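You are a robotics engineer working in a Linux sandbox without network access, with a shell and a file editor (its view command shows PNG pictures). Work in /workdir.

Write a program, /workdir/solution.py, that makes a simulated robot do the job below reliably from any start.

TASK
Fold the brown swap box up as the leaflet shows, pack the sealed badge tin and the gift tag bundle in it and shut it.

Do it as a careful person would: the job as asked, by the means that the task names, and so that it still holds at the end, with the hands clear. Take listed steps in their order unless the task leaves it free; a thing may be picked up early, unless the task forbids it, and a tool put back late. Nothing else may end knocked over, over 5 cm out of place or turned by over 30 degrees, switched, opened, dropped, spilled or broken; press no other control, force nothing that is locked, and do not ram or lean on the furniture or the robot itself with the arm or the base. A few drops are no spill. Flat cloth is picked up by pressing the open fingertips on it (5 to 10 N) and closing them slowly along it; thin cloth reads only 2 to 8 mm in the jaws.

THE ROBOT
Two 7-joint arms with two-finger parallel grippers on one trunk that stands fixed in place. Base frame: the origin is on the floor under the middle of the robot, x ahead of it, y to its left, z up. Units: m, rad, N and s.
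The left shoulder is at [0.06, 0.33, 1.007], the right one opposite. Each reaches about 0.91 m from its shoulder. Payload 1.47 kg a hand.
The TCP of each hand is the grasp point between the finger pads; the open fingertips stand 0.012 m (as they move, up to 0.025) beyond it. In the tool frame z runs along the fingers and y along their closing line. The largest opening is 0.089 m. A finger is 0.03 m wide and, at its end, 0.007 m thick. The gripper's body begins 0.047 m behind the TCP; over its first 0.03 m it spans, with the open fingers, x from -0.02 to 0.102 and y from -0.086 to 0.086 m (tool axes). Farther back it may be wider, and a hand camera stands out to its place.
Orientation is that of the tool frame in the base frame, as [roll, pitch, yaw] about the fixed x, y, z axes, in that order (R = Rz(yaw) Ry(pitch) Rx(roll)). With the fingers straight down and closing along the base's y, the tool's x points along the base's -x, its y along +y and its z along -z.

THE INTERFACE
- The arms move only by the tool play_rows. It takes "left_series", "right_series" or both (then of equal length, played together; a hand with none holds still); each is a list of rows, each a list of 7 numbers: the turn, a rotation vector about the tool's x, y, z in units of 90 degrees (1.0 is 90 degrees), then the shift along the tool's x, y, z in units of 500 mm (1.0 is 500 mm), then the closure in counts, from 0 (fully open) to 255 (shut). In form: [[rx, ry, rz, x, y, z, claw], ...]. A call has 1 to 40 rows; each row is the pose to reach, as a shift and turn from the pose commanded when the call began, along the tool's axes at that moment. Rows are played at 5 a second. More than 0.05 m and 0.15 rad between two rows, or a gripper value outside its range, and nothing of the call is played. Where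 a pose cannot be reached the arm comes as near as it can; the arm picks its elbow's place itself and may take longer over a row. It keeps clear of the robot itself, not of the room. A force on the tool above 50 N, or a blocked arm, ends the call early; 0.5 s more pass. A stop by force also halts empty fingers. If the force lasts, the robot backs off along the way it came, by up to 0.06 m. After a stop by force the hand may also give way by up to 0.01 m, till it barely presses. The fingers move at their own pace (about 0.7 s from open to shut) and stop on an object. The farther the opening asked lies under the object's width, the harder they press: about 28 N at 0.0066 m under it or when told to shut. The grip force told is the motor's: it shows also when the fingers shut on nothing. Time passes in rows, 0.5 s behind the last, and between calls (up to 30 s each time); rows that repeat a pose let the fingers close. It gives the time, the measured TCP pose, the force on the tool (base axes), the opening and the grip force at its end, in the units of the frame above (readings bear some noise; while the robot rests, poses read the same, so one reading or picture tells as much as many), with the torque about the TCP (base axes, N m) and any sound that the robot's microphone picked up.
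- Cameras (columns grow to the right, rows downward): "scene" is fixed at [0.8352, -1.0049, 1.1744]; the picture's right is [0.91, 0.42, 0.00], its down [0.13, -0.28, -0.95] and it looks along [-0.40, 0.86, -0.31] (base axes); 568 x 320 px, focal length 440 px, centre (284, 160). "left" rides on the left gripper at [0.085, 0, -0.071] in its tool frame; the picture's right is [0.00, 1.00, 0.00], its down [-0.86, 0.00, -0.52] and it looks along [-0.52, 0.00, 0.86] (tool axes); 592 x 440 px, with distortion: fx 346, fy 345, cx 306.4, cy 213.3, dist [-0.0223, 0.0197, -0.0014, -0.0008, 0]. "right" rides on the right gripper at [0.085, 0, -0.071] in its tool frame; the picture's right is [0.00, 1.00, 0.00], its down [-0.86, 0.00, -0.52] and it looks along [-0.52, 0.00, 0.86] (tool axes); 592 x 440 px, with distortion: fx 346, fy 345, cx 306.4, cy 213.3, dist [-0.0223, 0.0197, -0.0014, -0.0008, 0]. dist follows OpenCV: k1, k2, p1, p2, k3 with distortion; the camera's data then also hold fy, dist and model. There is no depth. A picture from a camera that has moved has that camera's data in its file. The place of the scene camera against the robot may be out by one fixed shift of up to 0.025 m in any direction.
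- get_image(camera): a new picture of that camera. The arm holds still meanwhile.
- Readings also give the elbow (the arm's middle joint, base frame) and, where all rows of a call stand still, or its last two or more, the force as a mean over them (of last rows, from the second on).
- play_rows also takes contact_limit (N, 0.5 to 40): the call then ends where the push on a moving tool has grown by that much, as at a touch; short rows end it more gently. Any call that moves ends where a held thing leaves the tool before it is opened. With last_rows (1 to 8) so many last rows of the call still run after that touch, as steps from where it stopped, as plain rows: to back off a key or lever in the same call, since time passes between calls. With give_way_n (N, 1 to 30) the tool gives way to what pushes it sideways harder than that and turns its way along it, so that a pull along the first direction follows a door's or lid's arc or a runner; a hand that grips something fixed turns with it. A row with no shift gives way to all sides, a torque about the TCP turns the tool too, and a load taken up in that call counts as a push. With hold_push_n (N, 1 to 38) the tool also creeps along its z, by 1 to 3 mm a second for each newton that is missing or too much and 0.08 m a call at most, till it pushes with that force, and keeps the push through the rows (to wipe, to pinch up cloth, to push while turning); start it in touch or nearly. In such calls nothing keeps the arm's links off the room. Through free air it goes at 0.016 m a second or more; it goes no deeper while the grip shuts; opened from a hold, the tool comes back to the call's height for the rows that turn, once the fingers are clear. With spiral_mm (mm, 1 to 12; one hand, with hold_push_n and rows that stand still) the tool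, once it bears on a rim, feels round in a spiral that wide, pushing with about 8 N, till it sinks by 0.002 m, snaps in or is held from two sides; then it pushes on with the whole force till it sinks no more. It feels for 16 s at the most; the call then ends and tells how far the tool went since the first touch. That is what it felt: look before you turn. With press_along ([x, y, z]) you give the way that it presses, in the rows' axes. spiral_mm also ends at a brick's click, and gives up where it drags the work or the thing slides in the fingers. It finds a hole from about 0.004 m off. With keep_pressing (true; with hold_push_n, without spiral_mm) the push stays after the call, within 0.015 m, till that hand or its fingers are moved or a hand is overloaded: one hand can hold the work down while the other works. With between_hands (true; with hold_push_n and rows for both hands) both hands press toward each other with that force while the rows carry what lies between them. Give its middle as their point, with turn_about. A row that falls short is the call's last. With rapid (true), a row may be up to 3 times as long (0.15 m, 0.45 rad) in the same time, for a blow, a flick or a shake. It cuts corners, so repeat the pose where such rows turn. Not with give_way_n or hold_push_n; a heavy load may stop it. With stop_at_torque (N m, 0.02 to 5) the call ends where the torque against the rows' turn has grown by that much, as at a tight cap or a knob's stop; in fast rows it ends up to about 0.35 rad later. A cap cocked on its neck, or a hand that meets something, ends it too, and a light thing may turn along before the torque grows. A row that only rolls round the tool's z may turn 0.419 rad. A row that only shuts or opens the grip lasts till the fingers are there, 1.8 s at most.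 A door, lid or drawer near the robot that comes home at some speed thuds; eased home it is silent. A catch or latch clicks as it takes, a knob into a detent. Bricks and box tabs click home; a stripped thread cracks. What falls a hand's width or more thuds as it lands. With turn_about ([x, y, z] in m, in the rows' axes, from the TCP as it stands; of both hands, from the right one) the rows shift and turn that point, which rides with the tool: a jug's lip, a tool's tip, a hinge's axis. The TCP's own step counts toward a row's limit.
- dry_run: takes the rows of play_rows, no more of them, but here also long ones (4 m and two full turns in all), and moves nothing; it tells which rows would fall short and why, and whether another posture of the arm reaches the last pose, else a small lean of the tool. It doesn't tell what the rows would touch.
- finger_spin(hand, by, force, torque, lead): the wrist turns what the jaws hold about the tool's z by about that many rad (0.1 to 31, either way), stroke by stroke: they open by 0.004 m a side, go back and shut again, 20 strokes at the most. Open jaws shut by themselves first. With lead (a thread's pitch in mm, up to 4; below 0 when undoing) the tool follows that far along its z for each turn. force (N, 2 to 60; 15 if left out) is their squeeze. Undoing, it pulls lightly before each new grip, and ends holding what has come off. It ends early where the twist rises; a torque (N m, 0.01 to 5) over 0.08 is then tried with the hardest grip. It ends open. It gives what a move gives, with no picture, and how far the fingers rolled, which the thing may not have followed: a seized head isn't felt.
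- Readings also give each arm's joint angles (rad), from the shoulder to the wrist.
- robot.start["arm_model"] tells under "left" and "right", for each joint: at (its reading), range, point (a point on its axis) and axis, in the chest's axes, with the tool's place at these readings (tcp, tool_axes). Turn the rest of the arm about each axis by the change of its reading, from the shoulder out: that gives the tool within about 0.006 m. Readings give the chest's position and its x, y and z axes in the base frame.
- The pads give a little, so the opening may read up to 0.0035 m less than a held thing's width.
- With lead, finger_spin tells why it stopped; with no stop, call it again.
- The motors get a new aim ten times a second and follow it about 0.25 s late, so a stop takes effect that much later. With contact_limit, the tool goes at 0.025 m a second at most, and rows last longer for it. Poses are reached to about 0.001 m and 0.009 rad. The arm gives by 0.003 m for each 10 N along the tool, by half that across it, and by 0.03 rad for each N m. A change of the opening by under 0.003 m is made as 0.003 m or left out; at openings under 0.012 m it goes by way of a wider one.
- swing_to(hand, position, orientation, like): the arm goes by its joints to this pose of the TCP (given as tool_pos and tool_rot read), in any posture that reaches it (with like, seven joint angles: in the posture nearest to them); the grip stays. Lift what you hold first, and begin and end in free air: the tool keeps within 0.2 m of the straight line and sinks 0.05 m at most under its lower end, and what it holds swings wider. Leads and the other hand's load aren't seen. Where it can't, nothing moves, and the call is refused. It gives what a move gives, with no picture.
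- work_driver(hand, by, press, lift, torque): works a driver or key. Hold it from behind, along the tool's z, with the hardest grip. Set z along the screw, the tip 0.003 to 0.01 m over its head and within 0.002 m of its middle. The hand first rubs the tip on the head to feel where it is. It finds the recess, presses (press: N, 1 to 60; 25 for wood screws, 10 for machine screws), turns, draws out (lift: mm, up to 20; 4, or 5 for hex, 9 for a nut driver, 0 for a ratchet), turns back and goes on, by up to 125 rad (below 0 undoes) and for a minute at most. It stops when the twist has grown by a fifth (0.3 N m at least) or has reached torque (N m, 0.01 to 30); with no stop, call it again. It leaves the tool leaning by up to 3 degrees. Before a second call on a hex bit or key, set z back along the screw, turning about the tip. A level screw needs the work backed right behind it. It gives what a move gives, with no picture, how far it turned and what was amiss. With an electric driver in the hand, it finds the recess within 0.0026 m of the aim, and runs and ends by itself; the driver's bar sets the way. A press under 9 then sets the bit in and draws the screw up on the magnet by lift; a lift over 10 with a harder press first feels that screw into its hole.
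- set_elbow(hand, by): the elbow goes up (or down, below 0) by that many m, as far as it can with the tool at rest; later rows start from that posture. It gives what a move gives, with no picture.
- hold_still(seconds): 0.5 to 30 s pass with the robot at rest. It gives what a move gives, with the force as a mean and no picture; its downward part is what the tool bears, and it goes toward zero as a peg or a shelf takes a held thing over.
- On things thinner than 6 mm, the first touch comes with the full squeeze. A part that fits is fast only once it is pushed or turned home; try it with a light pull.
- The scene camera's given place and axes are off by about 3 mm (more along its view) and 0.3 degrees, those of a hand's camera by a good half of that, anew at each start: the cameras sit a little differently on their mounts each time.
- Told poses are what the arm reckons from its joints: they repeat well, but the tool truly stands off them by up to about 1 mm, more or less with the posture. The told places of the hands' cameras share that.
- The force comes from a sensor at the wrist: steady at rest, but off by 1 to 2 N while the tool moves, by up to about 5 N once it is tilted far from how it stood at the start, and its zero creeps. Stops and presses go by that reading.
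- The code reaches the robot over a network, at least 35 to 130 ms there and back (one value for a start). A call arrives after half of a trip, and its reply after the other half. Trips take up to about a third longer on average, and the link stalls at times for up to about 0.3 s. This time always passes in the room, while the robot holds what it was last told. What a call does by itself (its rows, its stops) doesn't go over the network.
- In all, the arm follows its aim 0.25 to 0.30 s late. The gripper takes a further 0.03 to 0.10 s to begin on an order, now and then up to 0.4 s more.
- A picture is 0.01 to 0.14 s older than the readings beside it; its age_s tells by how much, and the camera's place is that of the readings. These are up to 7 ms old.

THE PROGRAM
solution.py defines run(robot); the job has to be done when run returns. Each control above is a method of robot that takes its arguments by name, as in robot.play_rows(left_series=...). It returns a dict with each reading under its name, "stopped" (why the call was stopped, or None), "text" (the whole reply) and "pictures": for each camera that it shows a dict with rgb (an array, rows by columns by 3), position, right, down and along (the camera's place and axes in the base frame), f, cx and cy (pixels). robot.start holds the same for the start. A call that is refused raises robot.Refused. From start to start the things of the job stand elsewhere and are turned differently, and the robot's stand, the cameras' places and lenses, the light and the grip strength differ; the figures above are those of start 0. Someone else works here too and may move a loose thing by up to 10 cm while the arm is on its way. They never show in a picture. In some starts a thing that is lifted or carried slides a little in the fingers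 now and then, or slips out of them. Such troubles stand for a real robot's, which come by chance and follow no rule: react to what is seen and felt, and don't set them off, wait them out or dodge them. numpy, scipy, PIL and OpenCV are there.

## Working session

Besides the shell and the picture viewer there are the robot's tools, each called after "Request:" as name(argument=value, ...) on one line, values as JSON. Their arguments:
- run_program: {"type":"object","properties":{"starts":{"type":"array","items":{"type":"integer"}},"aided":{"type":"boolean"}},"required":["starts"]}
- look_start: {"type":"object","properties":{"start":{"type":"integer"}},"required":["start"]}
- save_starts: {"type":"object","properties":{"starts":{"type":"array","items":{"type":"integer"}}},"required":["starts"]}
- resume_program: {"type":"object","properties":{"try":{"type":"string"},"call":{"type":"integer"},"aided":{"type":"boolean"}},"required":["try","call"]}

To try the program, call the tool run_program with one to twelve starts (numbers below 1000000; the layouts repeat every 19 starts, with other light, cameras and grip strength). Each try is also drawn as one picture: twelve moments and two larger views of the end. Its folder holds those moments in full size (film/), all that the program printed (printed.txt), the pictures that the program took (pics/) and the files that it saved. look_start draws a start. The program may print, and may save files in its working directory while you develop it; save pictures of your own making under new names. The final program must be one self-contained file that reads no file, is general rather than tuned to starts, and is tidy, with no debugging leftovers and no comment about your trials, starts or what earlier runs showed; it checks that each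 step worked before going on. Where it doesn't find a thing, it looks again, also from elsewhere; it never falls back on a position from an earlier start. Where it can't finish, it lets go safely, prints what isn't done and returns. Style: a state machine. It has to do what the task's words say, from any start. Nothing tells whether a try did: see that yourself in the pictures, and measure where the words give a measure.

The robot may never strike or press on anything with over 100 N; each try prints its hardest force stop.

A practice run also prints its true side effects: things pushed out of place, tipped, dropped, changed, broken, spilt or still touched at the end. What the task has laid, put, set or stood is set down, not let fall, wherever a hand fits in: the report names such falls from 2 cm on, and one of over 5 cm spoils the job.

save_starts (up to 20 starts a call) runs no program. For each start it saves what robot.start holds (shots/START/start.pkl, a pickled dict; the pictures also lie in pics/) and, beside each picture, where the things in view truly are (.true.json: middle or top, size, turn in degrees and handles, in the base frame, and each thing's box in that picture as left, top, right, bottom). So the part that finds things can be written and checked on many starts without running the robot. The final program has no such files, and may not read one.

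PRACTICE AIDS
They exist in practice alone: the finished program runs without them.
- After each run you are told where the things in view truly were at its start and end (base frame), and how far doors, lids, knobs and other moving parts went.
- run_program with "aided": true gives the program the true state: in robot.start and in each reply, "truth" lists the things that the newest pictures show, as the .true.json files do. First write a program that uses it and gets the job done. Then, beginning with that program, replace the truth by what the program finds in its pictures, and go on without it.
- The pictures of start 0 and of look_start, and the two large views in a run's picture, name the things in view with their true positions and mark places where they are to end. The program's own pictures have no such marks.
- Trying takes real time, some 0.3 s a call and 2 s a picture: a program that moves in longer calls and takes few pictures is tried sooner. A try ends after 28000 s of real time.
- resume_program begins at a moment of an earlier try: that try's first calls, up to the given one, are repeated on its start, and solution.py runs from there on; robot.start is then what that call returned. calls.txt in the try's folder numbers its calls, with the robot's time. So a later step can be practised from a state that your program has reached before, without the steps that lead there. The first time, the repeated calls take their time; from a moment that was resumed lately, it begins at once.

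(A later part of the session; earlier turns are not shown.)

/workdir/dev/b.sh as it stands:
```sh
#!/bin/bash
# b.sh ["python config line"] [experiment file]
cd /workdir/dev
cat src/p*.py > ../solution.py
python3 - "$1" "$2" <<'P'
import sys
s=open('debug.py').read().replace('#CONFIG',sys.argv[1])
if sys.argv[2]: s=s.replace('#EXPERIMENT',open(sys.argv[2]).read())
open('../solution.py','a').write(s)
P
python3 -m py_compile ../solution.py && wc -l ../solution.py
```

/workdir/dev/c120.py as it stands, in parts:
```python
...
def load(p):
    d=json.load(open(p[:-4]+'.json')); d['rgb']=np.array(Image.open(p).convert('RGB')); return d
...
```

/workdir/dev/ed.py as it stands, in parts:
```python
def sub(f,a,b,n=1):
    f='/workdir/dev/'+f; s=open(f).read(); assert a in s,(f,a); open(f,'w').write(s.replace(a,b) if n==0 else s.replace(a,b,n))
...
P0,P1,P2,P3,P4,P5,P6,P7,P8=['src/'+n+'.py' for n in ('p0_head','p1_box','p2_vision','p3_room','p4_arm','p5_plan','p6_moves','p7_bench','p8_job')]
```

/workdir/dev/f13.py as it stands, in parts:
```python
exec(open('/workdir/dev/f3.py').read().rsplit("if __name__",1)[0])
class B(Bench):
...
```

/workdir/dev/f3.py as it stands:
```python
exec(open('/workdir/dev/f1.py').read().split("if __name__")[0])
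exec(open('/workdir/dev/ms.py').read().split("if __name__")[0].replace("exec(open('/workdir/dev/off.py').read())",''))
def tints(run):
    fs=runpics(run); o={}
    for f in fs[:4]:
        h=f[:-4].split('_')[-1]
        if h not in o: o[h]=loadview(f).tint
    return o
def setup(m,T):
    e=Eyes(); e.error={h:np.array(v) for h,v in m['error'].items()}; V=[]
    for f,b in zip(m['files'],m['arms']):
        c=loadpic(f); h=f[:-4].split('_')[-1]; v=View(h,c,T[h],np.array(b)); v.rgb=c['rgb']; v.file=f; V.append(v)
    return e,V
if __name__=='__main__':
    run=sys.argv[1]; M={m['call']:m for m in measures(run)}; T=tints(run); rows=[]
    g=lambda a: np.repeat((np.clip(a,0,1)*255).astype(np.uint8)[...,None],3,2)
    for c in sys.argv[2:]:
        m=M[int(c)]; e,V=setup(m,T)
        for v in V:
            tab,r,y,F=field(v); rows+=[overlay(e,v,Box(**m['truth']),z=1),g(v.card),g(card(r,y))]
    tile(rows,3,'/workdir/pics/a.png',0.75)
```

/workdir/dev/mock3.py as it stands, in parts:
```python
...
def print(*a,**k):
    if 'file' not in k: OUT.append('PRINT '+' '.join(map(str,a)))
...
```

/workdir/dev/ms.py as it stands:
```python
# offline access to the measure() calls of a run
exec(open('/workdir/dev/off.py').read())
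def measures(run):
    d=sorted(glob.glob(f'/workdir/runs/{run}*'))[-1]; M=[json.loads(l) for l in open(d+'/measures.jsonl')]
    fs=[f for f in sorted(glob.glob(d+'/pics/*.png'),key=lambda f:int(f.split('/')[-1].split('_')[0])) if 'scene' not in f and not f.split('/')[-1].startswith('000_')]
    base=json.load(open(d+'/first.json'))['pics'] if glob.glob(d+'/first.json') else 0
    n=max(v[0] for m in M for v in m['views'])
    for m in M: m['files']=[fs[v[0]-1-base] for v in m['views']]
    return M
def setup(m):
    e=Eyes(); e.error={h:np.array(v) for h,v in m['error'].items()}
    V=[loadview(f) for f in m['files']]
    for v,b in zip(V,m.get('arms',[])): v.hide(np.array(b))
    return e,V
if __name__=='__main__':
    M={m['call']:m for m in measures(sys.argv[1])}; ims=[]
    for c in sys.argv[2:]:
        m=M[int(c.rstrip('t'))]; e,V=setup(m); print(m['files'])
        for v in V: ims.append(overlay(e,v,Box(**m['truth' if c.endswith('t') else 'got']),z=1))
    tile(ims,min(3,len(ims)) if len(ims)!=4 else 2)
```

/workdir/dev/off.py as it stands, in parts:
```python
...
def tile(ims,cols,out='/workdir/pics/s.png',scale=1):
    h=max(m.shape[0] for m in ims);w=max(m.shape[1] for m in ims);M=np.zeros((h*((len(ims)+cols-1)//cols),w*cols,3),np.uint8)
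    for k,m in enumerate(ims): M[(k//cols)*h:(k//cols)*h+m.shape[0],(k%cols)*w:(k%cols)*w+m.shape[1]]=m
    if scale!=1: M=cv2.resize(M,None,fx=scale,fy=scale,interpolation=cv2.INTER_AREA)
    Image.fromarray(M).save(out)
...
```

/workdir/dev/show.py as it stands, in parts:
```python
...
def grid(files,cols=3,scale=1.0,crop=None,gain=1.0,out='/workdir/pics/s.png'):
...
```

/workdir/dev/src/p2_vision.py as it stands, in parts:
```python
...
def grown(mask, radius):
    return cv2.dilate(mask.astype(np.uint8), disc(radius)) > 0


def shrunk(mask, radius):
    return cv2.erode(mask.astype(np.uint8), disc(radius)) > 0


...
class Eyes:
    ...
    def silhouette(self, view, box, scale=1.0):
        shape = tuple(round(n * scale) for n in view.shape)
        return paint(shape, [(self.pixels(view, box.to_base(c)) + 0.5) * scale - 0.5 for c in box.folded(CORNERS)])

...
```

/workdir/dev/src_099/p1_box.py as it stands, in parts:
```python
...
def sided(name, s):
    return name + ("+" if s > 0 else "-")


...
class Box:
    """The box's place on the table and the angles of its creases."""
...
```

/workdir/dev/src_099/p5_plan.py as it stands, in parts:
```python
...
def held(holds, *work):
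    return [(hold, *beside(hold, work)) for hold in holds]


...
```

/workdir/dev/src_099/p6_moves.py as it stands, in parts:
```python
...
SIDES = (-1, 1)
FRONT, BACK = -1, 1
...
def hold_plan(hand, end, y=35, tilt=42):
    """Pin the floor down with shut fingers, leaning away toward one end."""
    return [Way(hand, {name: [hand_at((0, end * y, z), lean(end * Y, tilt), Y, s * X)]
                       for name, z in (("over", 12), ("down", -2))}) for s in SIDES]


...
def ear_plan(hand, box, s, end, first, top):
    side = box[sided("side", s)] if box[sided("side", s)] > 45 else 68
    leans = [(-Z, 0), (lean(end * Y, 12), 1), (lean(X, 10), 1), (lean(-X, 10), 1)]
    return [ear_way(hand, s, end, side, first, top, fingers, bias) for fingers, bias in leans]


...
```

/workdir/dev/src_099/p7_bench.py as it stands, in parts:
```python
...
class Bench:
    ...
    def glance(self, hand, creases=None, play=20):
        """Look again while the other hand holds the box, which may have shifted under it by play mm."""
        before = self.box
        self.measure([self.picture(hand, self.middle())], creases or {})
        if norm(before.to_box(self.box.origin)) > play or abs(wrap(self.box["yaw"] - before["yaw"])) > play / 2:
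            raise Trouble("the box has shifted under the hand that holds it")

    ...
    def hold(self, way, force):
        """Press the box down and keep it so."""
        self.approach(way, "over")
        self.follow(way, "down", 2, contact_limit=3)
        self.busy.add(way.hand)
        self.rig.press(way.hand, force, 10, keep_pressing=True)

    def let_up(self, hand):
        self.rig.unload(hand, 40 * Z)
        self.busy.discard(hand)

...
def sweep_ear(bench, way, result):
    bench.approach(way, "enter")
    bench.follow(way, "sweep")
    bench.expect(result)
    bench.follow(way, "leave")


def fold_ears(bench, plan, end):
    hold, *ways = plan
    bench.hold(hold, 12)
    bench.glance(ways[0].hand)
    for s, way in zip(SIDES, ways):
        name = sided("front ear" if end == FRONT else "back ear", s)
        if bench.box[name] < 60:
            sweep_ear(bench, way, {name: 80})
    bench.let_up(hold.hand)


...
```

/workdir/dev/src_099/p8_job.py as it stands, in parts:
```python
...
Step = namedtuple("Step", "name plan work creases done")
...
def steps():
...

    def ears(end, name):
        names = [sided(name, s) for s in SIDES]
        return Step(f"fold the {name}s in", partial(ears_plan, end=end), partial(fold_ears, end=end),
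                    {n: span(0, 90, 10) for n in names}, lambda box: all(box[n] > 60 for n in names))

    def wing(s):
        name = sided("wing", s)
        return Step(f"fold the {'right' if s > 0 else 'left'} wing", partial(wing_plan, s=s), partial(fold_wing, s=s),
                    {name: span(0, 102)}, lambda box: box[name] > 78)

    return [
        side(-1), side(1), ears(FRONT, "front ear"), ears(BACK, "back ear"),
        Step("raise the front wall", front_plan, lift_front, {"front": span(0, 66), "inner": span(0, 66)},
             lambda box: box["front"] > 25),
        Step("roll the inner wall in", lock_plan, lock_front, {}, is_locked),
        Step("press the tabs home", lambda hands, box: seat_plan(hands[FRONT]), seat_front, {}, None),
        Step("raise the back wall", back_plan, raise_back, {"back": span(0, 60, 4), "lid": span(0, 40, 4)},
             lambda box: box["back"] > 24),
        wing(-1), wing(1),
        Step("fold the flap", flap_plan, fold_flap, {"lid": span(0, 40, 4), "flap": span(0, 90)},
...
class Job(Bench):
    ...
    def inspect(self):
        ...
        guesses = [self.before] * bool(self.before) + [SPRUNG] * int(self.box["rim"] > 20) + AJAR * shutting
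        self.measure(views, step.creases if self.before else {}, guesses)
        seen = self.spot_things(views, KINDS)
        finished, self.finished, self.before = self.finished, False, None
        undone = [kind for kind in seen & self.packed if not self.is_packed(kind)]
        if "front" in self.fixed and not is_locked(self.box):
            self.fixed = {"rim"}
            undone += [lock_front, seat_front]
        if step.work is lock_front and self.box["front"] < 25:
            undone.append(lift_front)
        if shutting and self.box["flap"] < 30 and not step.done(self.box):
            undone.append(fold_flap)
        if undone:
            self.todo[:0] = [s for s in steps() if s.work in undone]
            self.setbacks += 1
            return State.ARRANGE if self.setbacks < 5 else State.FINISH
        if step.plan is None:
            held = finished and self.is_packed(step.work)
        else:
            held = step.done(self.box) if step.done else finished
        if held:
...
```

```bash
cd /workdir/dev; sed -n 1,250p src/p6_moves.py
```

```text
# ---------------------------------------------------------------- the folding moves, in the box frame

SIDES = (-1, 1)
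FRONT, BACK = -1, 1
HALF, WALL, RIM_Y, RIM_Z, LID_LENGTH = 76.5, 43.1, -73, 46.5, 143


def flank(hinge, outward, camera):
    """Poses in the upright plane across a crease: q is (outward, up) from the crease; pad -1 is the outer one."""
    def at(q, tilt, width=0, pad=0):
        return hand_at(hinge + outward * q[0] + Z * q[1], lean(outward, tilt), -outward, camera, width, pad)
    return at


def card_point(start, angle, along):
    """The point on a panel's outer face, in the plane across its crease."""
    return start + along * polar(angle) + THICK / 2 * polar(angle - 90)


CREASE = np.array([0, THICK / 2])


def rim_end(front, rim):
    return CREASE + WALL * polar(front) + 6.9 * polar(front + rim)


def hold_plan(hand, end, y=35, tilt=42):
    """Pin the floor down with shut fingers, leaning away toward one end."""
    return [Way(hand, {name: [hand_at((0, end * y, z), lean(end * Y, tilt), Y, s * X)]
                       for name, z in (("over", 12), ("down", -2))}) for s in SIDES]


def floor_plan(hand):
    """Pin the floor down between the standing walls."""
    return [Way(hand, {name: [hand_at((0, y, z), lean(-Y, tilt), np.cross(Z, camera), camera) for z in heights]
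                       for name, heights in (("over", (65, 14)), ("down", (-2,)))})
            for camera, y, tilt in ((-Y, -30, 12), (Y, -30, 12), (-X, -22, 3), (X, -22, 3))]


def edge_legs(at, length):
    """Set the outer pad down beside a panel's edge, to lift the edge by friction."""
    return {name: [at(q, 4.5, 60, -1)] for name, q in
            (("beside", (length + 8, 8)), ("touch", (length + 8, -5)), ("lifted", length * polar(50)))}


def side_way(hand, s, end, ramp):
    """Lift a side's edge, then get a finger under it and sweep it well past upright."""
    at, length = flank(s * HALF * X + end * 15 * Y, s * X, end * Y), 43.5

    def under(angle):
        tilt, overlap = np.interp(angle, [45, 90], [ramp, 3]), np.interp(angle, [12, 30, 60], [5, 7, 9])
        q = (card_point(CREASE, angle, length) - overlap * polar(90 - tilt) if angle + tilt < 90
             else card_point(CREASE, angle, length - overlap))
        return at((q[0], max(q[1], 3 + 6 * sind(tilt))), tilt, 60, -1)

    return Way(hand, {**edge_legs(at, length),
                      "enter": [shifted(under(12), s * 8 * X + up * Z) for up in (20, 0)] + [under(12)],
                      "sweep": [under(a) for a in (*np.linspace(17, 138, 24), 148, 158, 158)],
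                      "return": [under(a) for a in range(135, 60, -10)] + [shifted(under(65), s * 5 * X + 30 * Z)]},
               bias=(25 - ramp) / 10, outward=s * X, length=length)


def side_plan(hands, box, s):
    return [held(hold_plan(hands[-end], -end), [side_way(hands[end], s, end, ramp) for ramp in (25, 15)])
            for end in (FRONT, BACK)]


def ear_way(hand, s, end, side, first, top, fingers, bias):
    """Sweep an ear inward with shut fingers, from the angle first to the angle top."""
    up, inward = s * X * cosd(side) + Z * sind(side), Z * cosd(side) - s * X * sind(side)
    root = np.array([s * HALF, end * 73.2, THICK / 2]) + 34 * up
    radius = 32 if end == FRONT else 29
    R = hand_at(root, fingers, X, end * Y).R

    def at(angle):
        away = unit((end * Y * sind(angle) - inward * cosd(angle)) * [1, 1, 0])
        offset = THICK / 2 + 16 * abs(away @ R[:, 0]) + 12.5 * abs(away @ R[:, 1])
        touch = root + radius * (end * Y * cosd(angle) + inward * sind(angle))
        return hand_at(touch + away * offset + fingers * 14, fingers, X, end * Y)

    return Way(hand, {"enter": [shifted(at(first), 40 * Z), at(first)],
                      "sweep": [at(a) for a in (*np.arange(first + 7, top, 7), top, top, 140, 120, 100, 80, 65)],
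                      "leave": [shifted(at(65), 50 * Z)]}, bias)


def ear_plan(hand, box, s, end, first, top):
    side = box[sided("side", s)] if box[sided("side", s)] > 45 else 68
    leans = [(-Z, 0), (lean(end * Y, 12), 1), (lean(X, 10), 1), (lean(-X, 10), 1)]
    return [ear_way(hand, s, end, side, first, top, fingers, bias) for fingers, bias in leans]


def ears_plan(hands, box, end):
    top = 170 if end == FRONT else 158
    return held(hold_plan(hands[-end], -end, 25, 36), *(ear_plan(hands[end], box, s, end, -20, top) for s in SIDES))


def front_way(hand, camera):
    """Lift the inner wall's edge, take hold of it and swing the front wall up by it."""
    at = flank(-HALF * Y, -Y, camera)

    def grip(front, roll, width=0):
        start = rim_end(front, np.interp(roll, [0, 60, 150], [0, 10, 12]))
        q = card_point(start, front + roll, 19)
        return at(q, 90 - front - roll, max(width, 3), -1)._replace(width=width)

    opened = grip(50, 30)._replace(width=50)
    return Way(hand, {**edge_legs(flank(-121 * Y, -Y, camera), 45),
                      "enter": [at(q, tilt, 30, -1) for q, tilt in
                                (((100, 26), 30), ((100, 6), 30), ((80, 6), 30), ((72, 12), 28))] + [grip(5, 58, 30)],
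                      "grip": [grip(5, 58, w) for w in (20, 10, 0)],
                      "swing": [grip(a, np.interp(a, [5, 45, 92], [58, 50, 15])) for a in np.linspace(10, 92, 9)]
                      + [grip(80, 20), grip(65, 25), grip(50, 30)],
                      "leave": [opened, backed(opened, 50)]}, outward=-Y, length=45)


def front_plan(hands, box):
    return held(hold_plan(hands[BACK], BACK, 30, 35), [front_way(hands[FRONT], s * X) for s in SIDES])


def upright_way(hand, box):
    """Press both back ears down by their tips, first one and then the other, which holds the sides upright."""
    def ear(s, side, above=0):
        return np.array([s * (HALF + 34 * cosd(side) - 41 * sind(side) - 3), 0,
                         THICK / 2 + 34 * sind(side) + 41 * cosd(side) + above])

    def at(left, right, y):
        closing, width = unit(right - left), min(norm(right - left), OPEN)
        return hand_at(right - closing * width / 2 + y * Y, across(lean(Y, 8), closing), closing, Y, width)

    left, right = (np.clip(box[sided("side", s)], 60, 76) for s in SIDES)
    return Way(hand, {"over": [at(ear(-1, left, 18), ear(1, right, 9), 84)],
                      "down": [at(ear(-1, left, 11), ear(1, right), 84), at(ear(-1, left, 6), ear(1, 83), 81),
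                               at(ear(-1, left), ear(1, 83), 81), at(ear(-1, 78), ear(1, 86), 77),
                               at(ear(-1, 91), ear(1, 91), 73)]})


def rim_way(hand, camera):
    """Push the front wall upright and bend its rim over the ears."""
    plane = flank(-HALF * Y, -Y, camera)

    def at(front, rim, angle, tilt, beyond=0):
        q = card_point(rim_end(front, rim), angle, 7.5)
        return plane(q - 6 * polar(180 - tilt) + beyond * polar(270 - tilt), tilt)

    return Way(hand, {
        "enter": [backed(at(20, 0, 45, 52), 55), at(20, 0, 45, 52)],
        "raise": [at(*a) for a in ((45, 0, 75, 50), (60, 0, 92, 48), (75, 2, 110, 45), (90, 4, 128, 40))],
        "bend": [at(*a) for a in ((92, 8, 150, 30, 1), (92, 20, 155, 25, 3), (92, 40, 160, 20, 4),
                                  (92, 60, 170, 10, 4), (92, 80, 180, 0, 4), *[(92, 90, 180, 0, 6)] * 3)],
        "leave": [at(*a) for a in ((90, 50, 160, 20, -2), (80, 40, 140, 30, -4), (60, 35, 120, 35, -6),
                                   (40, 35, 100, 40, -15))]})


def roll_way(hand, s, camera):
    """Roll the inner wall over with the inner finger, until the two walls lie between the pads."""
    plane = flank(-HALF * Y + s * 48 * X, -Y, camera)

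    def at(front, angle):
        q = card_point(rim_end(front, np.interp(angle - front, [40, 70, 90, 130], [24, 45, 55, 62])), angle, 27)
        if angle < 165:
            return plane(q - 6 * np.clip((135 - angle) / 15, 0, 1) * polar(135), 45, 42, 1)
        gap = np.array([2, np.interp(angle, [175, 220], [31, 29])]) - q
        return plane(q, np.degrees(np.arctan2(-gap[1], gap[0])), norm(gap), 1)

    return Way(hand, {
        "enter": [shifted(at(35, 80), 40 * Z), at(35, 80)],
        "roll": [at(*a) for a in ((55, 105), (72, 125), (88, 145))] + [at(91, a) for a in range(160, 221, 15)],
        "pinch": [plane((1.5, z), 0, width, -1) for width, z in ((20, 25), (13.6, 17))],
        "tight": [plane((1.5, 17), 0, 10, -1)._replace(width=0)] * 3, "loose": [plane((1.5, 17), 0, 13.6, -1)] * 3})


def tab_way(hand, s, rearward):
    """Press the rim down beside the other hand, so that the tabs enter their slots."""
    toward, tilt = s * X * cosd(rearward) + Y * sind(rearward), 30 + rearward / 7

    def at(y, z):
        return hand_at([s * 54, y, z + 6 * sind(tilt)] - 5 * toward, lean(toward, tilt), toward, Y)

    return Way(hand, {"over": [at(30, 95), at(RIM_Y, 75), at(RIM_Y, 54)], "down": [at(RIM_Y, 44)]})


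def seat_plan(hand):
    return [Way(hand, {"over": [hand_at((0, RIM_Y, 56), -Z, X, end * Y)],
                       "down": [hand_at((0, RIM_Y, 42), -Z, X, end * Y)]}) for end in (FRONT, BACK)]


def lock_plan(hands, box):
    upright = upright_way(hands[BACK], box)
    rolls = [(s, roll_way(hands[FRONT], s, camera * X)) for s in SIDES for camera in SIDES]
    return (upright, beside(upright, [rim_way(hands[FRONT], s * X) for s in SIDES]),
            [(beside(upright, roll), beside(roll, [tab_way(hands[BACK], -s, a) for a in (0, 35, 60)]))
             for s, roll in rolls],
            seat_plan(hands[FRONT]))


def grip_ways(hand, foot, outward, angle, thick):
    """Take hold of a standing wall from above."""
    up = outward * cosd(angle) + Z * sind(angle)
    ways = []
    for s in SIDES:
        poses = [hand_at(foot + up * high, -up, outward, s * np.cross(Z, outward), width)
                 for high, width in ((62, 56), (16, 56), (14, thick))]
        ways.append(Way(hand, {"enter": poses[:2], "grip": poses[2:]}, thick=thick))
    return ways


def wall_grip_plan(hand):
    return grip_ways(hand, RIM_Y * Y, -Y, 90, 9)


def slide_ways(box, goal):
    """Slide the box by any wall that stands. The leg 'slide' is in the base frame."""
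    grips = []
    for hand in HANDS:
        for s in SIDES:
            side = box[sided("side", s)]
            for angle in (side, 88) if side > 50 else ():
                grips += grip_ways(hand, s * HALF * X + Z * THICK / 2, s * X, angle, 3)
    return [Way(grip.hand, {"slide": [in_base(b, grip.legs["grip"][0]._replace(width=0)) for b in between(box, goal)]},
                grip=grip) for grip in grips]


def lid_frame(back, lid=0):
    """The middle of the lid's hinge, the direction along the lid, and its inward normal."""
    return (np.r_[0, CREASE + WALL * polar(back)] + HALF * Y, np.r_[0, polar(back + lid)],
            np.r_[0, polar(back + lid + 90)])


def back_way(hand, s, rearward):
    """With the box tipped forward, get a finger under a wing's root and swing the back wall up."""
    def at(x, back, behind):
        _, along, inward = lid_frame(back)
        tip = [s * x, HALF, THICK / 2] + along * 82 - inward * behind
        return hand_at(tip, lean(toward, 47), np.cross(Z, toward), Z)

    toward = s * X * cosd(rearward) + Y * sind(rearward)
    return Way(hand, {"enter": [at(135, 18, 9), at(90, 18, 12)],
                      "take": [at(90, a, 14) for a in (19, 21, 23, 25)],
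                      "swing": [at(90, a, np.interp(a, [30, 90], [15, 8])) for a in (*range(30, 96, 5), 95, 95)],
                      "leave": [at(90, a, 16) for a in (85, 70, 55, 40, 32)] + [at(140, 32, 16)]},
               bias=rearward / 10)


def back_plan(hands, box):
    """The back ears are first pressed flat: while they stand out over the crease they jam the back wall."""
    return held(wall_grip_plan(hands[FRONT]), [back_way(hands[BACK], s, a) for s in SIDES for a in (0, 20, 35)],
                *(ear_plan(hands[BACK], box, s, BACK, 50, 177) for s in SIDES))
```

```bash
cd /workdir/dev; cat > g1.py <<'E'
exec(open('/workdir/dev/f3.py').read().rsplit("if __name__",1)[0])
import matplotlib; matplotlib.use('Agg'); import matplotlib.pyplot as plt
args=sys.argv[1:]; fig,ax=plt.subplots(len(args),4,figsize=(18,4*len(args)),squeeze=False)
for i,arg in enumerate(args):
    run,c=arg.split('@'); m={m['call']:m for m in measures(run)}[int(c)]; e,V=setup(m,tints(run)); t=Box(**m['truth'])
    for k,v in enumerate(V[:2]):
        sil=e.silhouette(v,t)>0; card=shrunk(sil,3); ring=grown(sil,25)&~grown(sil,3)
        red,yel=-np.diff(v.log)[...,0]-v.tint[0],-np.diff(v.log)[...,1]-v.tint[1]
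        a=ax[i,2*k]; a.scatter(v.light[ring][::3],yel[ring][::3],s=1,c='b'); a.scatter(v.light[card][::5],yel[card][::5],s=1,c='r'); a.set_xlim(-2,.4); a.set_ylim(-.4,.6); a.grid(); a.set_title(arg+' light/yellow')
        a=ax[i,2*k+1]; a.scatter(red[ring][::3],yel[ring][::3],s=1,c='b'); a.scatter(red[card][::5],yel[card][::5],s=1,c='r'); a.set_xlim(-.4,.5); a.set_ylim(-.4,.6); a.grid(); a.set_title('red/yellow')
plt.tight_layout(); plt.savefig('/workdir/pics/a.png',dpi=75)
E
python3 -c "import matplotlib" ; python3 g1.py 104_start120@177 104_start120@221 104_start120@188
```

```text
Traceback (most recent call last):
  File "<string>", line 1, in <module>
    import matplotlib
ModuleNotFoundError: No module named 'matplotlib'
Traceback (most recent call last):
  File "/workdir/dev/g1.py", line 2, in <module>
    import matplotlib; matplotlib.use('Agg'); import matplotlib.pyplot as plt
    ^^^^^^^^^^^^^^^^^
ModuleNotFoundError: No module named 'matplotlib'
```

```bash
cd /workdir/dev; cat > g1.py <<'E'
exec(open('/workdir/dev/f3.py').read().rsplit("if __name__",1)[0])
def plot(sets,xl,yl):
    im=np.full((400,480,3),255,np.uint8)
    P=lambda x,y:(np.clip((x-xl[0])/(xl[1]-xl[0])*479,0,479).astype(int),np.clip((yl[1]-y)/(yl[1]-yl[0])*399,0,399).astype(int))
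    for g in np.arange(-2,2,0.1):
        a,b=P(np.array(g),np.array(g)); c=120 if abs(g)<1e-6 else 225; im[:,a]=c; im[b]=c
    for x,y,c in sets: a,b=P(x,y); im[b,a]=c
    return im
ims=[]
for arg in sys.argv[1:]:
    run,c=arg.split('@'); m={m['call']:m for m in measures(run)}[int(c)]; e,V=setup(m,tints(run)); t=Box(**m['truth'])
    for k,v in enumerate(V[:2]):
        sil=e.silhouette(v,t)>0; card=shrunk(sil,3); ring=grown(sil,25)&~grown(sil,3)&~v.hidden
        red,yel=-np.diff(v.log)[...,0]-v.tint[0],-np.diff(v.log)[...,1]-v.tint[1]
        ims+=[v.rgb,plot([(v.light[ring],yel[ring],(0,0,255)),(v.light[card][::3],yel[card][::3],(255,0,0))],(-1.8,.4),(-.4,.6)),plot([(red[ring],yel[ring],(0,0,255)),(red[card][::3],yel[card][::3],(255,0,0))],(-.4,.5),(-.4,.6))]
ims=[cv2.resize(i,(480,400)) for i in ims]
tile(ims,3,'/workdir/pics/a.png',0.85)
E
python3 g1.py 104_start120@177 104_start120@221
```

```text
(no output)
```

View /workdir/pics/a.png

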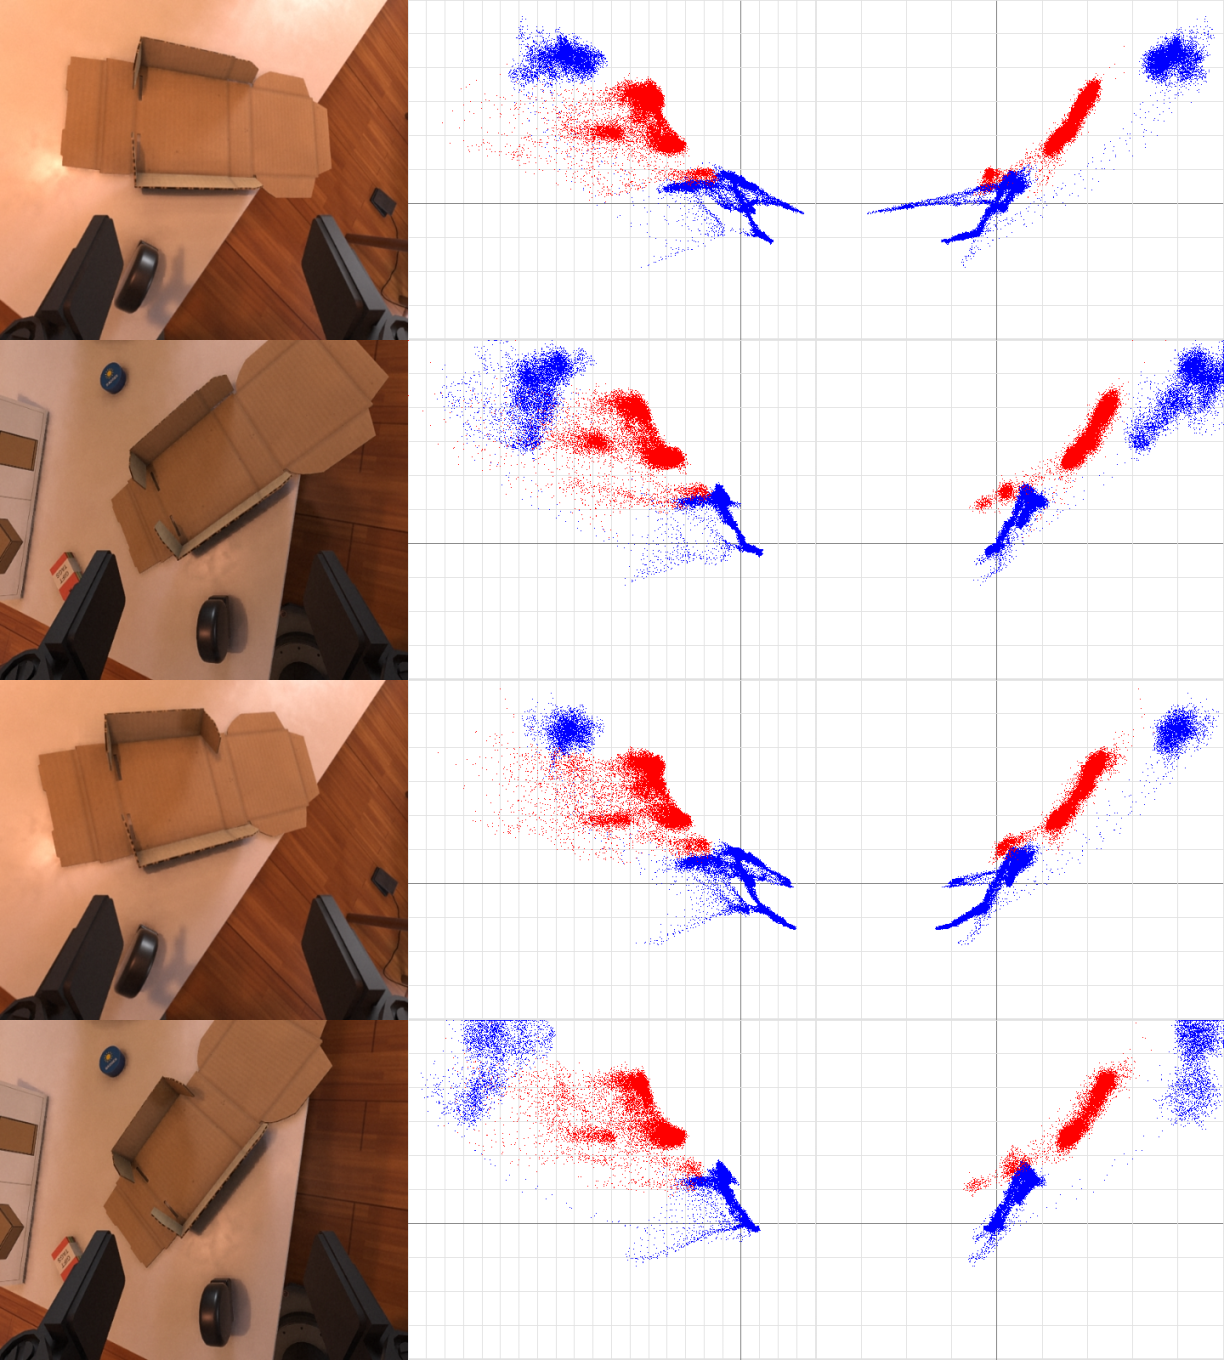

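```bash
cd /workdir/dev; cat > g2.py <<'E'
exec(open('/workdir/dev/f3.py').read().rsplit("if __name__",1)[0])
rows={}
for run in [d.split('/')[-1] for p in ('085','090','095','098','100','104') for d in sorted(glob.glob(f'/workdir/runs/{p}_*'))]:
    try: M=measures(run)
    except Exception as e: continue
    for m in M:
        t=m['truth']
        if not t: continue
        if min(t['side-'],t['side+'])<45 or t['front']>60: continue
        st=('fe' if min(t['front ear-'],t['front ear+'])>50 else '')+('be' if min(t['back ear-'],t['back ear+'])>50 else '')+('fw' if t['front']>20 else '')+str(len(m['files']))
        got=m.get('box') or m.get('got') or m['prior']
        for n in ('side-','side+'): rows.setdefault(st,[]).append((t[n],got[n]-t[n]))
print(M[0].keys())
for k,v in rows.items():
    v=np.array(v); print(k,len(v),np.round(np.percentile(v[:,0],[0,2,10,50,90,98,100])),np.round(np.percentile(v[:,1],[0,2,10,50,90,98,100])))
E
python3 g2.py
```

```text
dict_keys(['call', 'views', 'prior', 'guesses', 'arms', 'creases', 'fixed', 'truth', 'got', 'error', 'files'])
2 64 [69. 69. 70. 71. 73. 75. 75.] [-9. -7. -4.  1.  2.  2.  2.]
1 48 [69. 69. 70. 71. 74. 75. 75.] [-11.  -7.  -5.   1.   2.   2.   2.]
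fe2 64 [59. 61. 62. 63. 65. 71. 75.] [-10.  -4.  -0.   2.   3.  18.  28.]
fe1 52 [61. 61. 62. 63. 65. 72. 75.] [-9. -4. -1.  1.  4. 19. 21.]
febe2 62 [63. 64. 64. 65. 67. 72. 75.] [-0.  0.  1.  2.  3.  4.  5.]
febe1 94 [63. 64. 64. 65. 67. 72. 75.] [-2.  0.  1.  2.  3.  4.  5.]
febefw2 74 [62. 63. 64. 66. 74. 78. 79.] [1. 1. 1. 2. 3. 4. 5.]
febefw1 110 [71. 73. 92. 92. 92. 92. 92.] [-0. -0. -0.  0.  2. 12. 20.]
fefw2 20 [65. 66. 68. 71. 72. 72. 72.] [ 1.  1.  2. 13. 23. 23. 24.]
fefw1 24 [71. 71. 71. 71. 72. 83. 92.] [ 1.  2.  4. 21. 21. 21. 22.]
```

```bash
cd /workdir/dev; cp -r src src_104; cat ed.py; grep -n "RESUME\|ONCE\|STEPS" debug.py; sed -n 1,200p debug.py
```

```text
def sub(f,a,b,n=1):
    f='/workdir/dev/'+f; s=open(f).read(); assert a in s,(f,a); open(f,'w').write(s.replace(a,b) if n==0 else s.replace(a,b,n))
def cut(f,a,b,new):
    f='/workdir/dev/'+f; s=open(f).read(); i=s.index(a); j=s.index(b,i+1) if b else len(s); open(f,'w').write(s[:i]+new+s[j:])
P0,P1,P2,P3,P4,P5,P6,P7,P8=['src/'+n+'.py' for n in ('p0_head','p1_box','p2_vision','p3_room','p4_arm','p5_plan','p6_moves','p7_bench','p8_job')]
5:RESUME = None; STEPS = None; ONCE = False
158:        if n=='arrange' and (ONCE and self.troubles or STEPS and len(self.todo)<=D.first-STEPS) or n=='recover' and ONCE: log('stop',changed()); return State.END
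168:    if not RESUME: return job.run()
170:    folder,call=RESUME; d=pickle.load(open(f'/workdir/runs/{folder}/job_{call}.pkl','rb')); D.calls=call


# ================= DEBUG (never part of the final program)
import json, pickle, time, os, traceback
RESUME = None; STEPS = None; ONCE = False
#CONFIG
NAME={'left side':'side-','right side':'side+','left front ear':'front ear-','right front ear':'front ear+','left back ear':'back ear-','right back ear':'back ear+','front wall':'front','wall top':'rim','inner wall':'inner','back wall':'back','lid':'lid','left lid wing':'wing-','right lid wing':'wing+','lid flap':'flap'}
SH={'side-':'S-','side+':'S+','front ear-':'FE-','front ear+':'FE+','back ear-':'BE-','back ear+':'BE+','front':'FW','rim':'WT','inner':'IW','back':'BW','lid':'LID','wing-':'W-','wing+':'W+','flap':'FL'}
class D: calls=0; pics=0; T={}; shown={}; traced={}; job=None; clock=0; match=0; fits=[]
def truebox():
    T=D.T
    if 'brown swap box' not in T: return None
    b=T['brown swap box']; c=np.array(b['centre']); a=np.radians(b['yaw'])
    loc={'left side':(-76.5,0),'right side':(76.5,0),'front wall':(0,-76.5),'back wall':(0,76.5)}
    A=[(0,0)];B=[c[:2]]
    for n,l in loc.items():
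        if 'brown swap box '+n in D.now: A.append(l);B.append(T['brown swap box '+n]['pivot'][:2])
    A=np.array(A)/1000;B=np.array(B); ma=A.mean(0);mb=B.mean(0)
    if len(A)>=4:
        a0=A-ma;b0=B-mb; a2=np.arctan2((a0[:,0]*b0[:,1]-a0[:,1]*b0[:,0]).sum(),(a0*b0).sum()); a+=0.5*((a2-a+np.pi)%(2*np.pi)-np.pi)
    o=mb-turn(Z,np.degrees(a))[:2,:2]@ma
    return Box(o[0],o[1],np.degrees(a),**{v:T['brown swap box '+k]['now'] for k,v in NAME.items() if 'brown swap box '+k in T})
def changed():
    tb=truebox()
    if tb is None: return ''
    o=[]
    for n in SH:
        if abs(tb[n]-D.shown.get(n,0))>2.5: o.append(f'{SH[n]}={tb[n]:.0f}'); D.shown[n]=tb[n]
    if D.job.box is not None:
        e=tb.to_box(D.job.box.origin); y=wrap(D.job.box['yaw']-tb['yaw'])
        if norm(e[:2])>2 or abs(y)>1.5: o.append(f'off({e[0]:.0f},{e[1]:.0f},{y:.0f})')
    return ' '.join(o)
def log(*a):
    with open('log.txt','a') as f: print(f'[{D.calls}]',*a,file=f)
    if os.environ.get('MOCK'): _print(f'[{D.calls}]',*a,flush=True)
_print=print
def print(*a,**k):
    if 'file' in k: return _print(*a,**k)
    with open('log.txt','a') as f: _print(*a,file=f)
    _print(*[str(x)[:110] for x in a],flush=True)
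def trace(control,k,r):
    tb=truebox() or D.job.box
    if tb is None or control=='get_image': return
    hands=[h for h in HANDS if h+'_series' in k or k.get('hand')==h]; o=[]
    for h in HANDS:
        if h in hands or h in D.job.busy:
            R=Rotation.from_euler('xyz',r[h+'_tool_rot']).as_matrix(); w=r[h+'_width']*1000; p=np.array(r[h+'_tool_pos'])+R[:,2]*tip_length(min(w,OPEN))
            o.append(f"{h[0].upper() if h in hands else h[0]}{np.round(tb.to_box(p)).astype(int).tolist()} w{w:.0f} F{np.round(np.array(r[h+'_wrist_force'])@tb.axes).astype(int).tolist()}".replace(', ',','))
    opt=' '.join(f'{a[:7]}={b}' for a,b in k.items() if a in('hold_push_n','contact_limit','keep_pressing'))
    now={n:round(tb[n]) for n in SH}; ch=' '.join(f'{SH[n]}={v}' for n,v in now.items() if abs(v-D.traced.get(n,0))>1); D.traced.update({n:v for n,v in now.items() if abs(v-D.traced.get(n,0))>1})
    pos=(round(tb['x']*1000),round(tb['y']*1000),round(tb['yaw']))
    if np.abs(np.array(pos)-D.traced.get('pos',0)).max()>1: D.traced['pos']=pos; ch+=f' @{pos}'
    with open('trace.txt','a') as f: _print(D.calls,control[:4],opt,*o,ch,(r.get('stopped') or '')[:40],file=f)
def patch(cls,name):
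    def deco(f):
        old=getattr(cls,name); setattr(cls,name,lambda self,*a,**k: f(old,self,*a,**k))
    return deco
@patch(Rig,'call')
def _(old,self,control,**k):
    r=old(self,control,**k); D.calls+=1; D.clock=r.get('clock',D.clock)
    if r.get('truth'): D.now={t['name']:t for t in r['truth']}; D.T.update(D.now)
    trace(control,k,r)
    for l in r['text'].splitlines():
        if 'heard' in l or 'out of reach' in l: log('   *',l[:160])
    if r.get('stopped') and 'as much as' not in r['stopped']: log('   !!',r['stopped'][:140])
    return r
@patch(Rig,'view')
def _(old,self,hand):
    v=old(self,hand); D.pics+=1; v.index=D.pics; v.call=D.calls; v.arm=arm_balls(other(hand),[self.pose(other(hand))])[0].tolist(); return v
@patch(Eyes,'fit')
def _(old,self,*a,**k):
    r=old(self,*a,**k); D.match=r[1]; D.fits.append(r); return r
@patch(Eyes,'agreement')
def _(old,self,*a,**k):
    r=old(self,*a,**k)
    if r<0.93: log(f'   agreement {r:.2f}')
    return r
@patch(Bench,'measure')
def _(old,self,views,creases,guesses=()):
    prior=self.box; D.fits=[]
    try: old(self,views,creases,guesses)
    finally:
        tb=truebox(); b=self.box; D.match=max([f[1] for f in D.fits if f[0] is b] or [-max([f[1] for f in D.fits] or [0])])
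        with open('measures.jsonl','a') as f: f.write(json.dumps({'call':D.calls,'views':[(v.index,v.hand,v.call) for v in views],'prior':prior.state,'guesses':list(guesses),'arms':[v.arm for v in views],'creases':{k:[float(x) for x in v] for k,v in creases.items()},'fixed':list(self.fixed),'truth':tb and tb.state,'got':b.state,'error':{h:e.tolist() for h,e in self.eyes.error.items()}},default=float)+'\n')
        if tb:
            e=tb.to_box(b.origin)
            log(f"  see {'+'.join(v.hand[0]+str(v.index) for v in views)} m={D.match:.2f} err({e[0]:.1f},{e[1]:.1f},{wrap(b['yaw']-tb['yaw']):.1f})",*[f'{SH[n]} {b[n]:.0f}/{tb[n]:.0f}' for n in SH if n in creases or abs(b[n]-tb[n])>7])
        else: log(f"  see {'+'.join(v.hand[0]+str(v.index) for v in views)} m={D.match:.2f} ({b['x']:.3f},{b['y']:.3f},{b['yaw']:.0f})",*[f'{SH[n]} {b[n]:.0f}' for n in creases])
def force(self,h): return np.round(self.rig.force(h)@self.box.axes).astype(int).tolist()
@patch(Bench,'follow')
def _(old,self,way,name,*a,**k):
    r=old(self,way,name,*a,**k); c=changed(); f=force(self,way.hand)
    if c or norm(np.array(f))>8: log('   ',way.hand[0],name,f,c)
    return r
@patch(Bench,'lift_edge')
def _(old,self,way,*a):
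    r=old(self,way,*a); log('    edge',changed()); return r
@patch(Bench,'pinch')
def _(old,self,hand,*a):
    try: old(self,hand,*a)
    finally: log(f'    pinch {self.rig.pose(hand).width:.1f}',changed())
def flat(p): return [p] if isinstance(p,Way) else [w for q in p for w in flat(q)]
def explain(pl,plan,frame,obs=()):
    c,ch=pl.choose(plan,frame,obs); o=[]
    for i,w in enumerate(flat(ch)):
        t=pl.strains(w,frame.origin[None],frame.axes[None],obs); t={k:round(float(v[0])) for k,v in t.items() if v[0]>1.5}
        if t: o.append(f"{i}{w.hand[0]}:{list(w.legs)[min(1,len(w.legs)-1)]}"+str(t).replace("'",''))
    return c,' '.join(o)
@patch(Bench,'choose')
def _(old,self,plan,frame,obstacles=(),limit=60):
    r=old(self,plan,frame,obstacles,np.inf); c,why=explain(self.planner,r,frame,obstacles)
    if isinstance(r,Way) and hasattr(r,'stop'):
        if r.stop: log(f"    via {r.hand} {r.stop.p.round(2)} direct cost {self.planner.choose(plan[0],frame)[0]:.0f} -> {c:.0f}",why)
        return r
    if c>5: log(f'    cost {c:.0f}',why)
    if c>limit: raise Trouble('there is no room for this move')
    return r
def things_err(self):
    o=[]
    for k,n in (('tags','gift tag bundle'),('tin','sealed badge tin')):
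        if k in self.things and n in D.T:
            t=self.things[k]; e=(t.origin-D.T[n]['centre'])*1000
            if norm(e[:2])>4 or D.T[n]['tilt']>5: o.append(f"{k} err({e[0]:.0f},{e[1]:.0f}) tilt {D.T[n]['tilt']}")
        elif k not in self.things: o.append(k+' unknown')
    return o
for _n in ('drag','slide'):
    @patch(Job,_n)
    def _(old,self,goal,n=_n):
        b=self.box; log(f"  {n} ({b['x']:.3f},{b['y']:.3f},{b['yaw']:.0f}) -> ({goal['x']:.3f},{goal['y']:.3f},{goal['yaw']:.0f})"); old(self,goal)
@patch(Job,'transfer')
def _(old,self,choose):
    def ch():
        t=time.process_time(); cost,way,thing,goal=r=choose()
        log(f'  transfer {thing.kind} {way.hand} tilt {way.tilt} cost {cost:.1f} {np.round(thing.origin[:2],3)} {thing.yaw:.0f} -> {np.round(goal.origin[:2],3)} {goal.yaw:.0f} ({time.process_time()-t:.0f}s)',explain(self.planner,way,thing,self.around(thing.kind))[1],'|',explain(self.planner,way,goal)[1]); return r
    old(self,ch); log('    done',*things_err(self))
@patch(Job,'sight')
def _(old,self,view,thing,z):
    s=old(self,view,thing,z); log('    sight',s and (np.round((s.origin-thing.origin)[:2]*1000).tolist(),round(s.yaw-thing.yaw),round(s.misfit))); return s
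@patch(Rig,'press')
def _(old,self,hand,force,*a,**k):
    p=self.aim[hand].p; old(self,hand,force,*a,**k)
    if k.get('keep_pressing'):
        c=changed(); dz=(self.aim[hand].p-p)[2]*1000
        if abs(dz)>4 or '=' in c: log(f'    press {force} dz {dz:.1f} Fz {self.force(hand)[2]:.0f}',c)
KEEP=('hands','heading','slot_side','troubles','moves','before','finished','carrying','packed','busy','parked','fixed')
def dump(self,state):
    if self.box is None or not self.hands: return
    if not os.path.exists('room.pkl'): pickle.dump({k:(v.astype(np.float16) if v.ndim==3 else v) for k,v in self.planner.room.__dict__.items()},open('room.pkl','wb'))
    d={k:getattr(self,k) for k in KEEP if hasattr(self,k)}
    d.update(state=state,todo=len(self.todo),box=self.box.state,things={k:tuple(t) for k,t in self.things.items()},error=self.eyes.error,doubt=self.eyes.doubt,tints=self.rig.tints,aim={h:tuple(p) for h,p in self.rig.aim.items()},T=D.T,shown=D.shown,pics=D.pics,clicks=self.rig.clicks)
    pickle.dump(d,open(f'job_{D.calls}.pkl','wb'))
for _n in ('survey','arrange','work','inspect','recover','finish'):
    @patch(Job,_n)
    def _(old,self,n=_n):
        if n in ('arrange','inspect'): dump(self,n)
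        if n=='work': log(f'== {self.todo[0].name}  t={D.clock:.0f}',*things_err(self))
        if n in ('recover','finish'): log('==',n,changed())
        if n=='arrange' and (ONCE and self.troubles or STEPS and len(self.todo)<=D.first-STEPS) or n=='recover' and ONCE: log('stop',changed()); return State.END
        t=time.process_time(); r=old(self)
        if n=='survey':
            b=self.box; tb=truebox(); log(f"survey m={D.match:.2f} ({b['x']:.3f},{b['y']:.3f},{b['yaw']:.0f})",tb and np.round(tb.to_box(b.origin)[:2],1),*things_err(self))
        if n=='finish' and truebox(): tb=truebox(); log('final',*[f'{SH[n]}={tb[n]:.0f}' for n in SH],f't={D.clock:.0f}')
        return r
#EXPERIMENT
def run(robot):
    job=D.job=Job(robot); D.now={t['name']:t for t in robot.start.get('truth') or []}; D.T.update(D.now)
    D.first=len(job.todo)
    if not RESUME: return job.run()
    if 'arm_model' not in robot.start: robot.start.update({k:v for k,v in pickle.load(open('/workdir/shots/0/start.pkl','rb')).items() if k in('arm_model','chest position')})
    folder,call=RESUME; d=pickle.load(open(f'/workdir/runs/{folder}/job_{call}.pkl','rb')); D.calls=call
    room=Room.__new__(Room); room.__dict__.update({k:(v.astype(float) if v.ndim==3 else v) for k,v in pickle.load(open(f'/workdir/runs/{folder}/room.pkl','rb')).items()})
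    job.planner=Planner(room); job.todo=job.todo[-d['todo']:]; job.box=Box(**d['box']); job.things={k:Thing(*t) for k,t in d['things'].items()}
    job.eyes.error=d['error']; job.eyes.doubt=d.get('doubt',job.eyes.doubt/4); job.rig.tints=d.get('tints',{}); job.rig.aim={h:Pose(*p) for h,p in d['aim'].items()}; job.rig.clicks=d['clicks']; D.T={**d['T'],**D.T}; D.shown=d['shown']; D.pics=d['pics']
    for k in KEEP:
        if k in d: setattr(job,k,d[k])
    D.first=len(job.todo); job.troubles=0
    json.dump({'pics':D.pics},open('first.json','w'))
    if 'experiment' in globals(): return experiment(job)
    job.survey=lambda: State[d['state'].upper()]
    job.run()
```

```bash
cd /workdir/dev; python3 - <<'E'
from ed import *
sub(P6,'''def ear_plan(hand, box, s, end, first, top):
    side = box[sided("side", s)] if box[sided("side", s)] > 45 else 68
    leans''','''def ear_plan(hand, s, end, side, first, top):
    leans''')
sub(P6,'''    top = 170 if end == FRONT else 158
    return held(hold_plan(hands[-end], -end, 25, 36), *(ear_plan(hands[end], box, s, end, -20, top) for s in SIDES))
''','''    """A free side springs back, the more so once its front ear is in; a steeper one has been misread."""
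    steepest, top = (74, 170) if end == FRONT else (67, 158)
    return held(hold_plan(hands[-end], -end, 25, 36),
                *(ear_plan(hands[end], s, end, np.clip(box[sided("side", s)], 60, steepest), -20, top) for s in SIDES))
''')
sub(P6,"ear_plan(hands[BACK], box, s, BACK, 50, 177)","ear_plan(hands[BACK], s, BACK, 88, 50, 177)")
sub(P7,'''def fold_ears(bench, plan, end):
    hold, *ways = plan
    bench.hold(hold, 12)
    bench.glance(ways[0].hand)
    for s, way in zip(SIDES, ways):
        name = sided("front ear" if end == FRONT else "back ear", s)
        if bench.box[name] < 60:
            sweep_ear(bench, way, {name: 80})
    bench.let_up(hold.hand)
''','''def fold_ears(bench, plan, name):
    hold, *ways = plan
    bench.hold(hold, 12)
    bench.glance(ways[0].hand)
    for s, way in zip(SIDES, ways):
        sweep_ear(bench, way, {sided(name, s): 80, sided("side", s): 65})
    bench.let_up(hold.hand)


fold_front_ears, fold_back_ears = (partial(fold_ears, name=name) for name in ("front ear", "back ear"))
''')
sub(P8,'''    def ears(end, name):
        names = [sided(name, s) for s in SIDES]
        return Step(f"fold the {name}s in", partial(ears_plan, end=end), partial(fold_ears, end=end),
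''','''    def ears(end, name, work):
        names = [sided(name, s) for s in SIDES]
        return Step(f"fold the {name}s in", partial(ears_plan, end=end), work,
''')
sub(P8,'''ears(FRONT, "front ear"), ears(BACK, "back ear"),''','''ears(FRONT, "front ear", fold_front_ears), ears(BACK, "back ear", fold_back_ears),''')
sub(P8,'''        if step.work is lock_front and self.box["front"] < 25:
            undone.append(lift_front)
''','''        if step.work is lock_front and self.box["front"] < 25:
            undone.append(lift_front)
        if step.work is lock_front and self.troubles >= 3 and not self.setbacks and not step.done(self.box):
            undone.append(fold_back_ears)
''')
E
grep -n "ear_plan\|fold_ears" src/*.py *.py | head -20; ./b.sh "RESUME=('104_start120',373); STEPS=3
_old_inspect=Job.inspect
def _insp(self):
    if not hasattr(self,'_k'): self._k=1; self.troubles=3
    return _old_inspect(self)
Job.inspect=_insp"; python3 -c "
import pickle; d=pickle.load(open('../runs/104_start120/job_366.pkl','rb')); print(d['state'],d['todo'],d['troubles'])"
```

```text
src/p6_moves.py:88:def ear_plan(hand, s, end, side, first, top):
src/p6_moves.py:97:                *(ear_plan(hands[end], s, end, np.clip(box[sided("side", s)], 60, steepest), -20, top) for s in SIDES))
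src/p6_moves.py:250:                *(ear_plan(hands[BACK], s, BACK, 88, 50, 177) for s in SIDES))
src/p7_bench.py:256:def fold_ears(bench, plan, name):
src/p7_bench.py:265:fold_front_ears, fold_back_ears = (partial(fold_ears, name=name) for name in ("front ear", "back ear"))
2574 ../solution.py
inspect 9 3
```

```bash
cd /workdir/dev; ./b.sh "RESUME=('104_start120',366); STEPS=2
_old_inspect=Job.inspect
def _insp(self):
    if not hasattr(self,'_k'): self._k=1; self.troubles=3
    return _old_inspect(self)
Job.inspect=_insp"; sed -n 364,368p ../runs/104_start120/calls.txt
```

```text
2574 ../solution.py
364 797.4 s get_image
365 800.1 s play_rows
366 801.1 s play_rows
367 802.7 s play_rows
368 806.1 s swing_to
```

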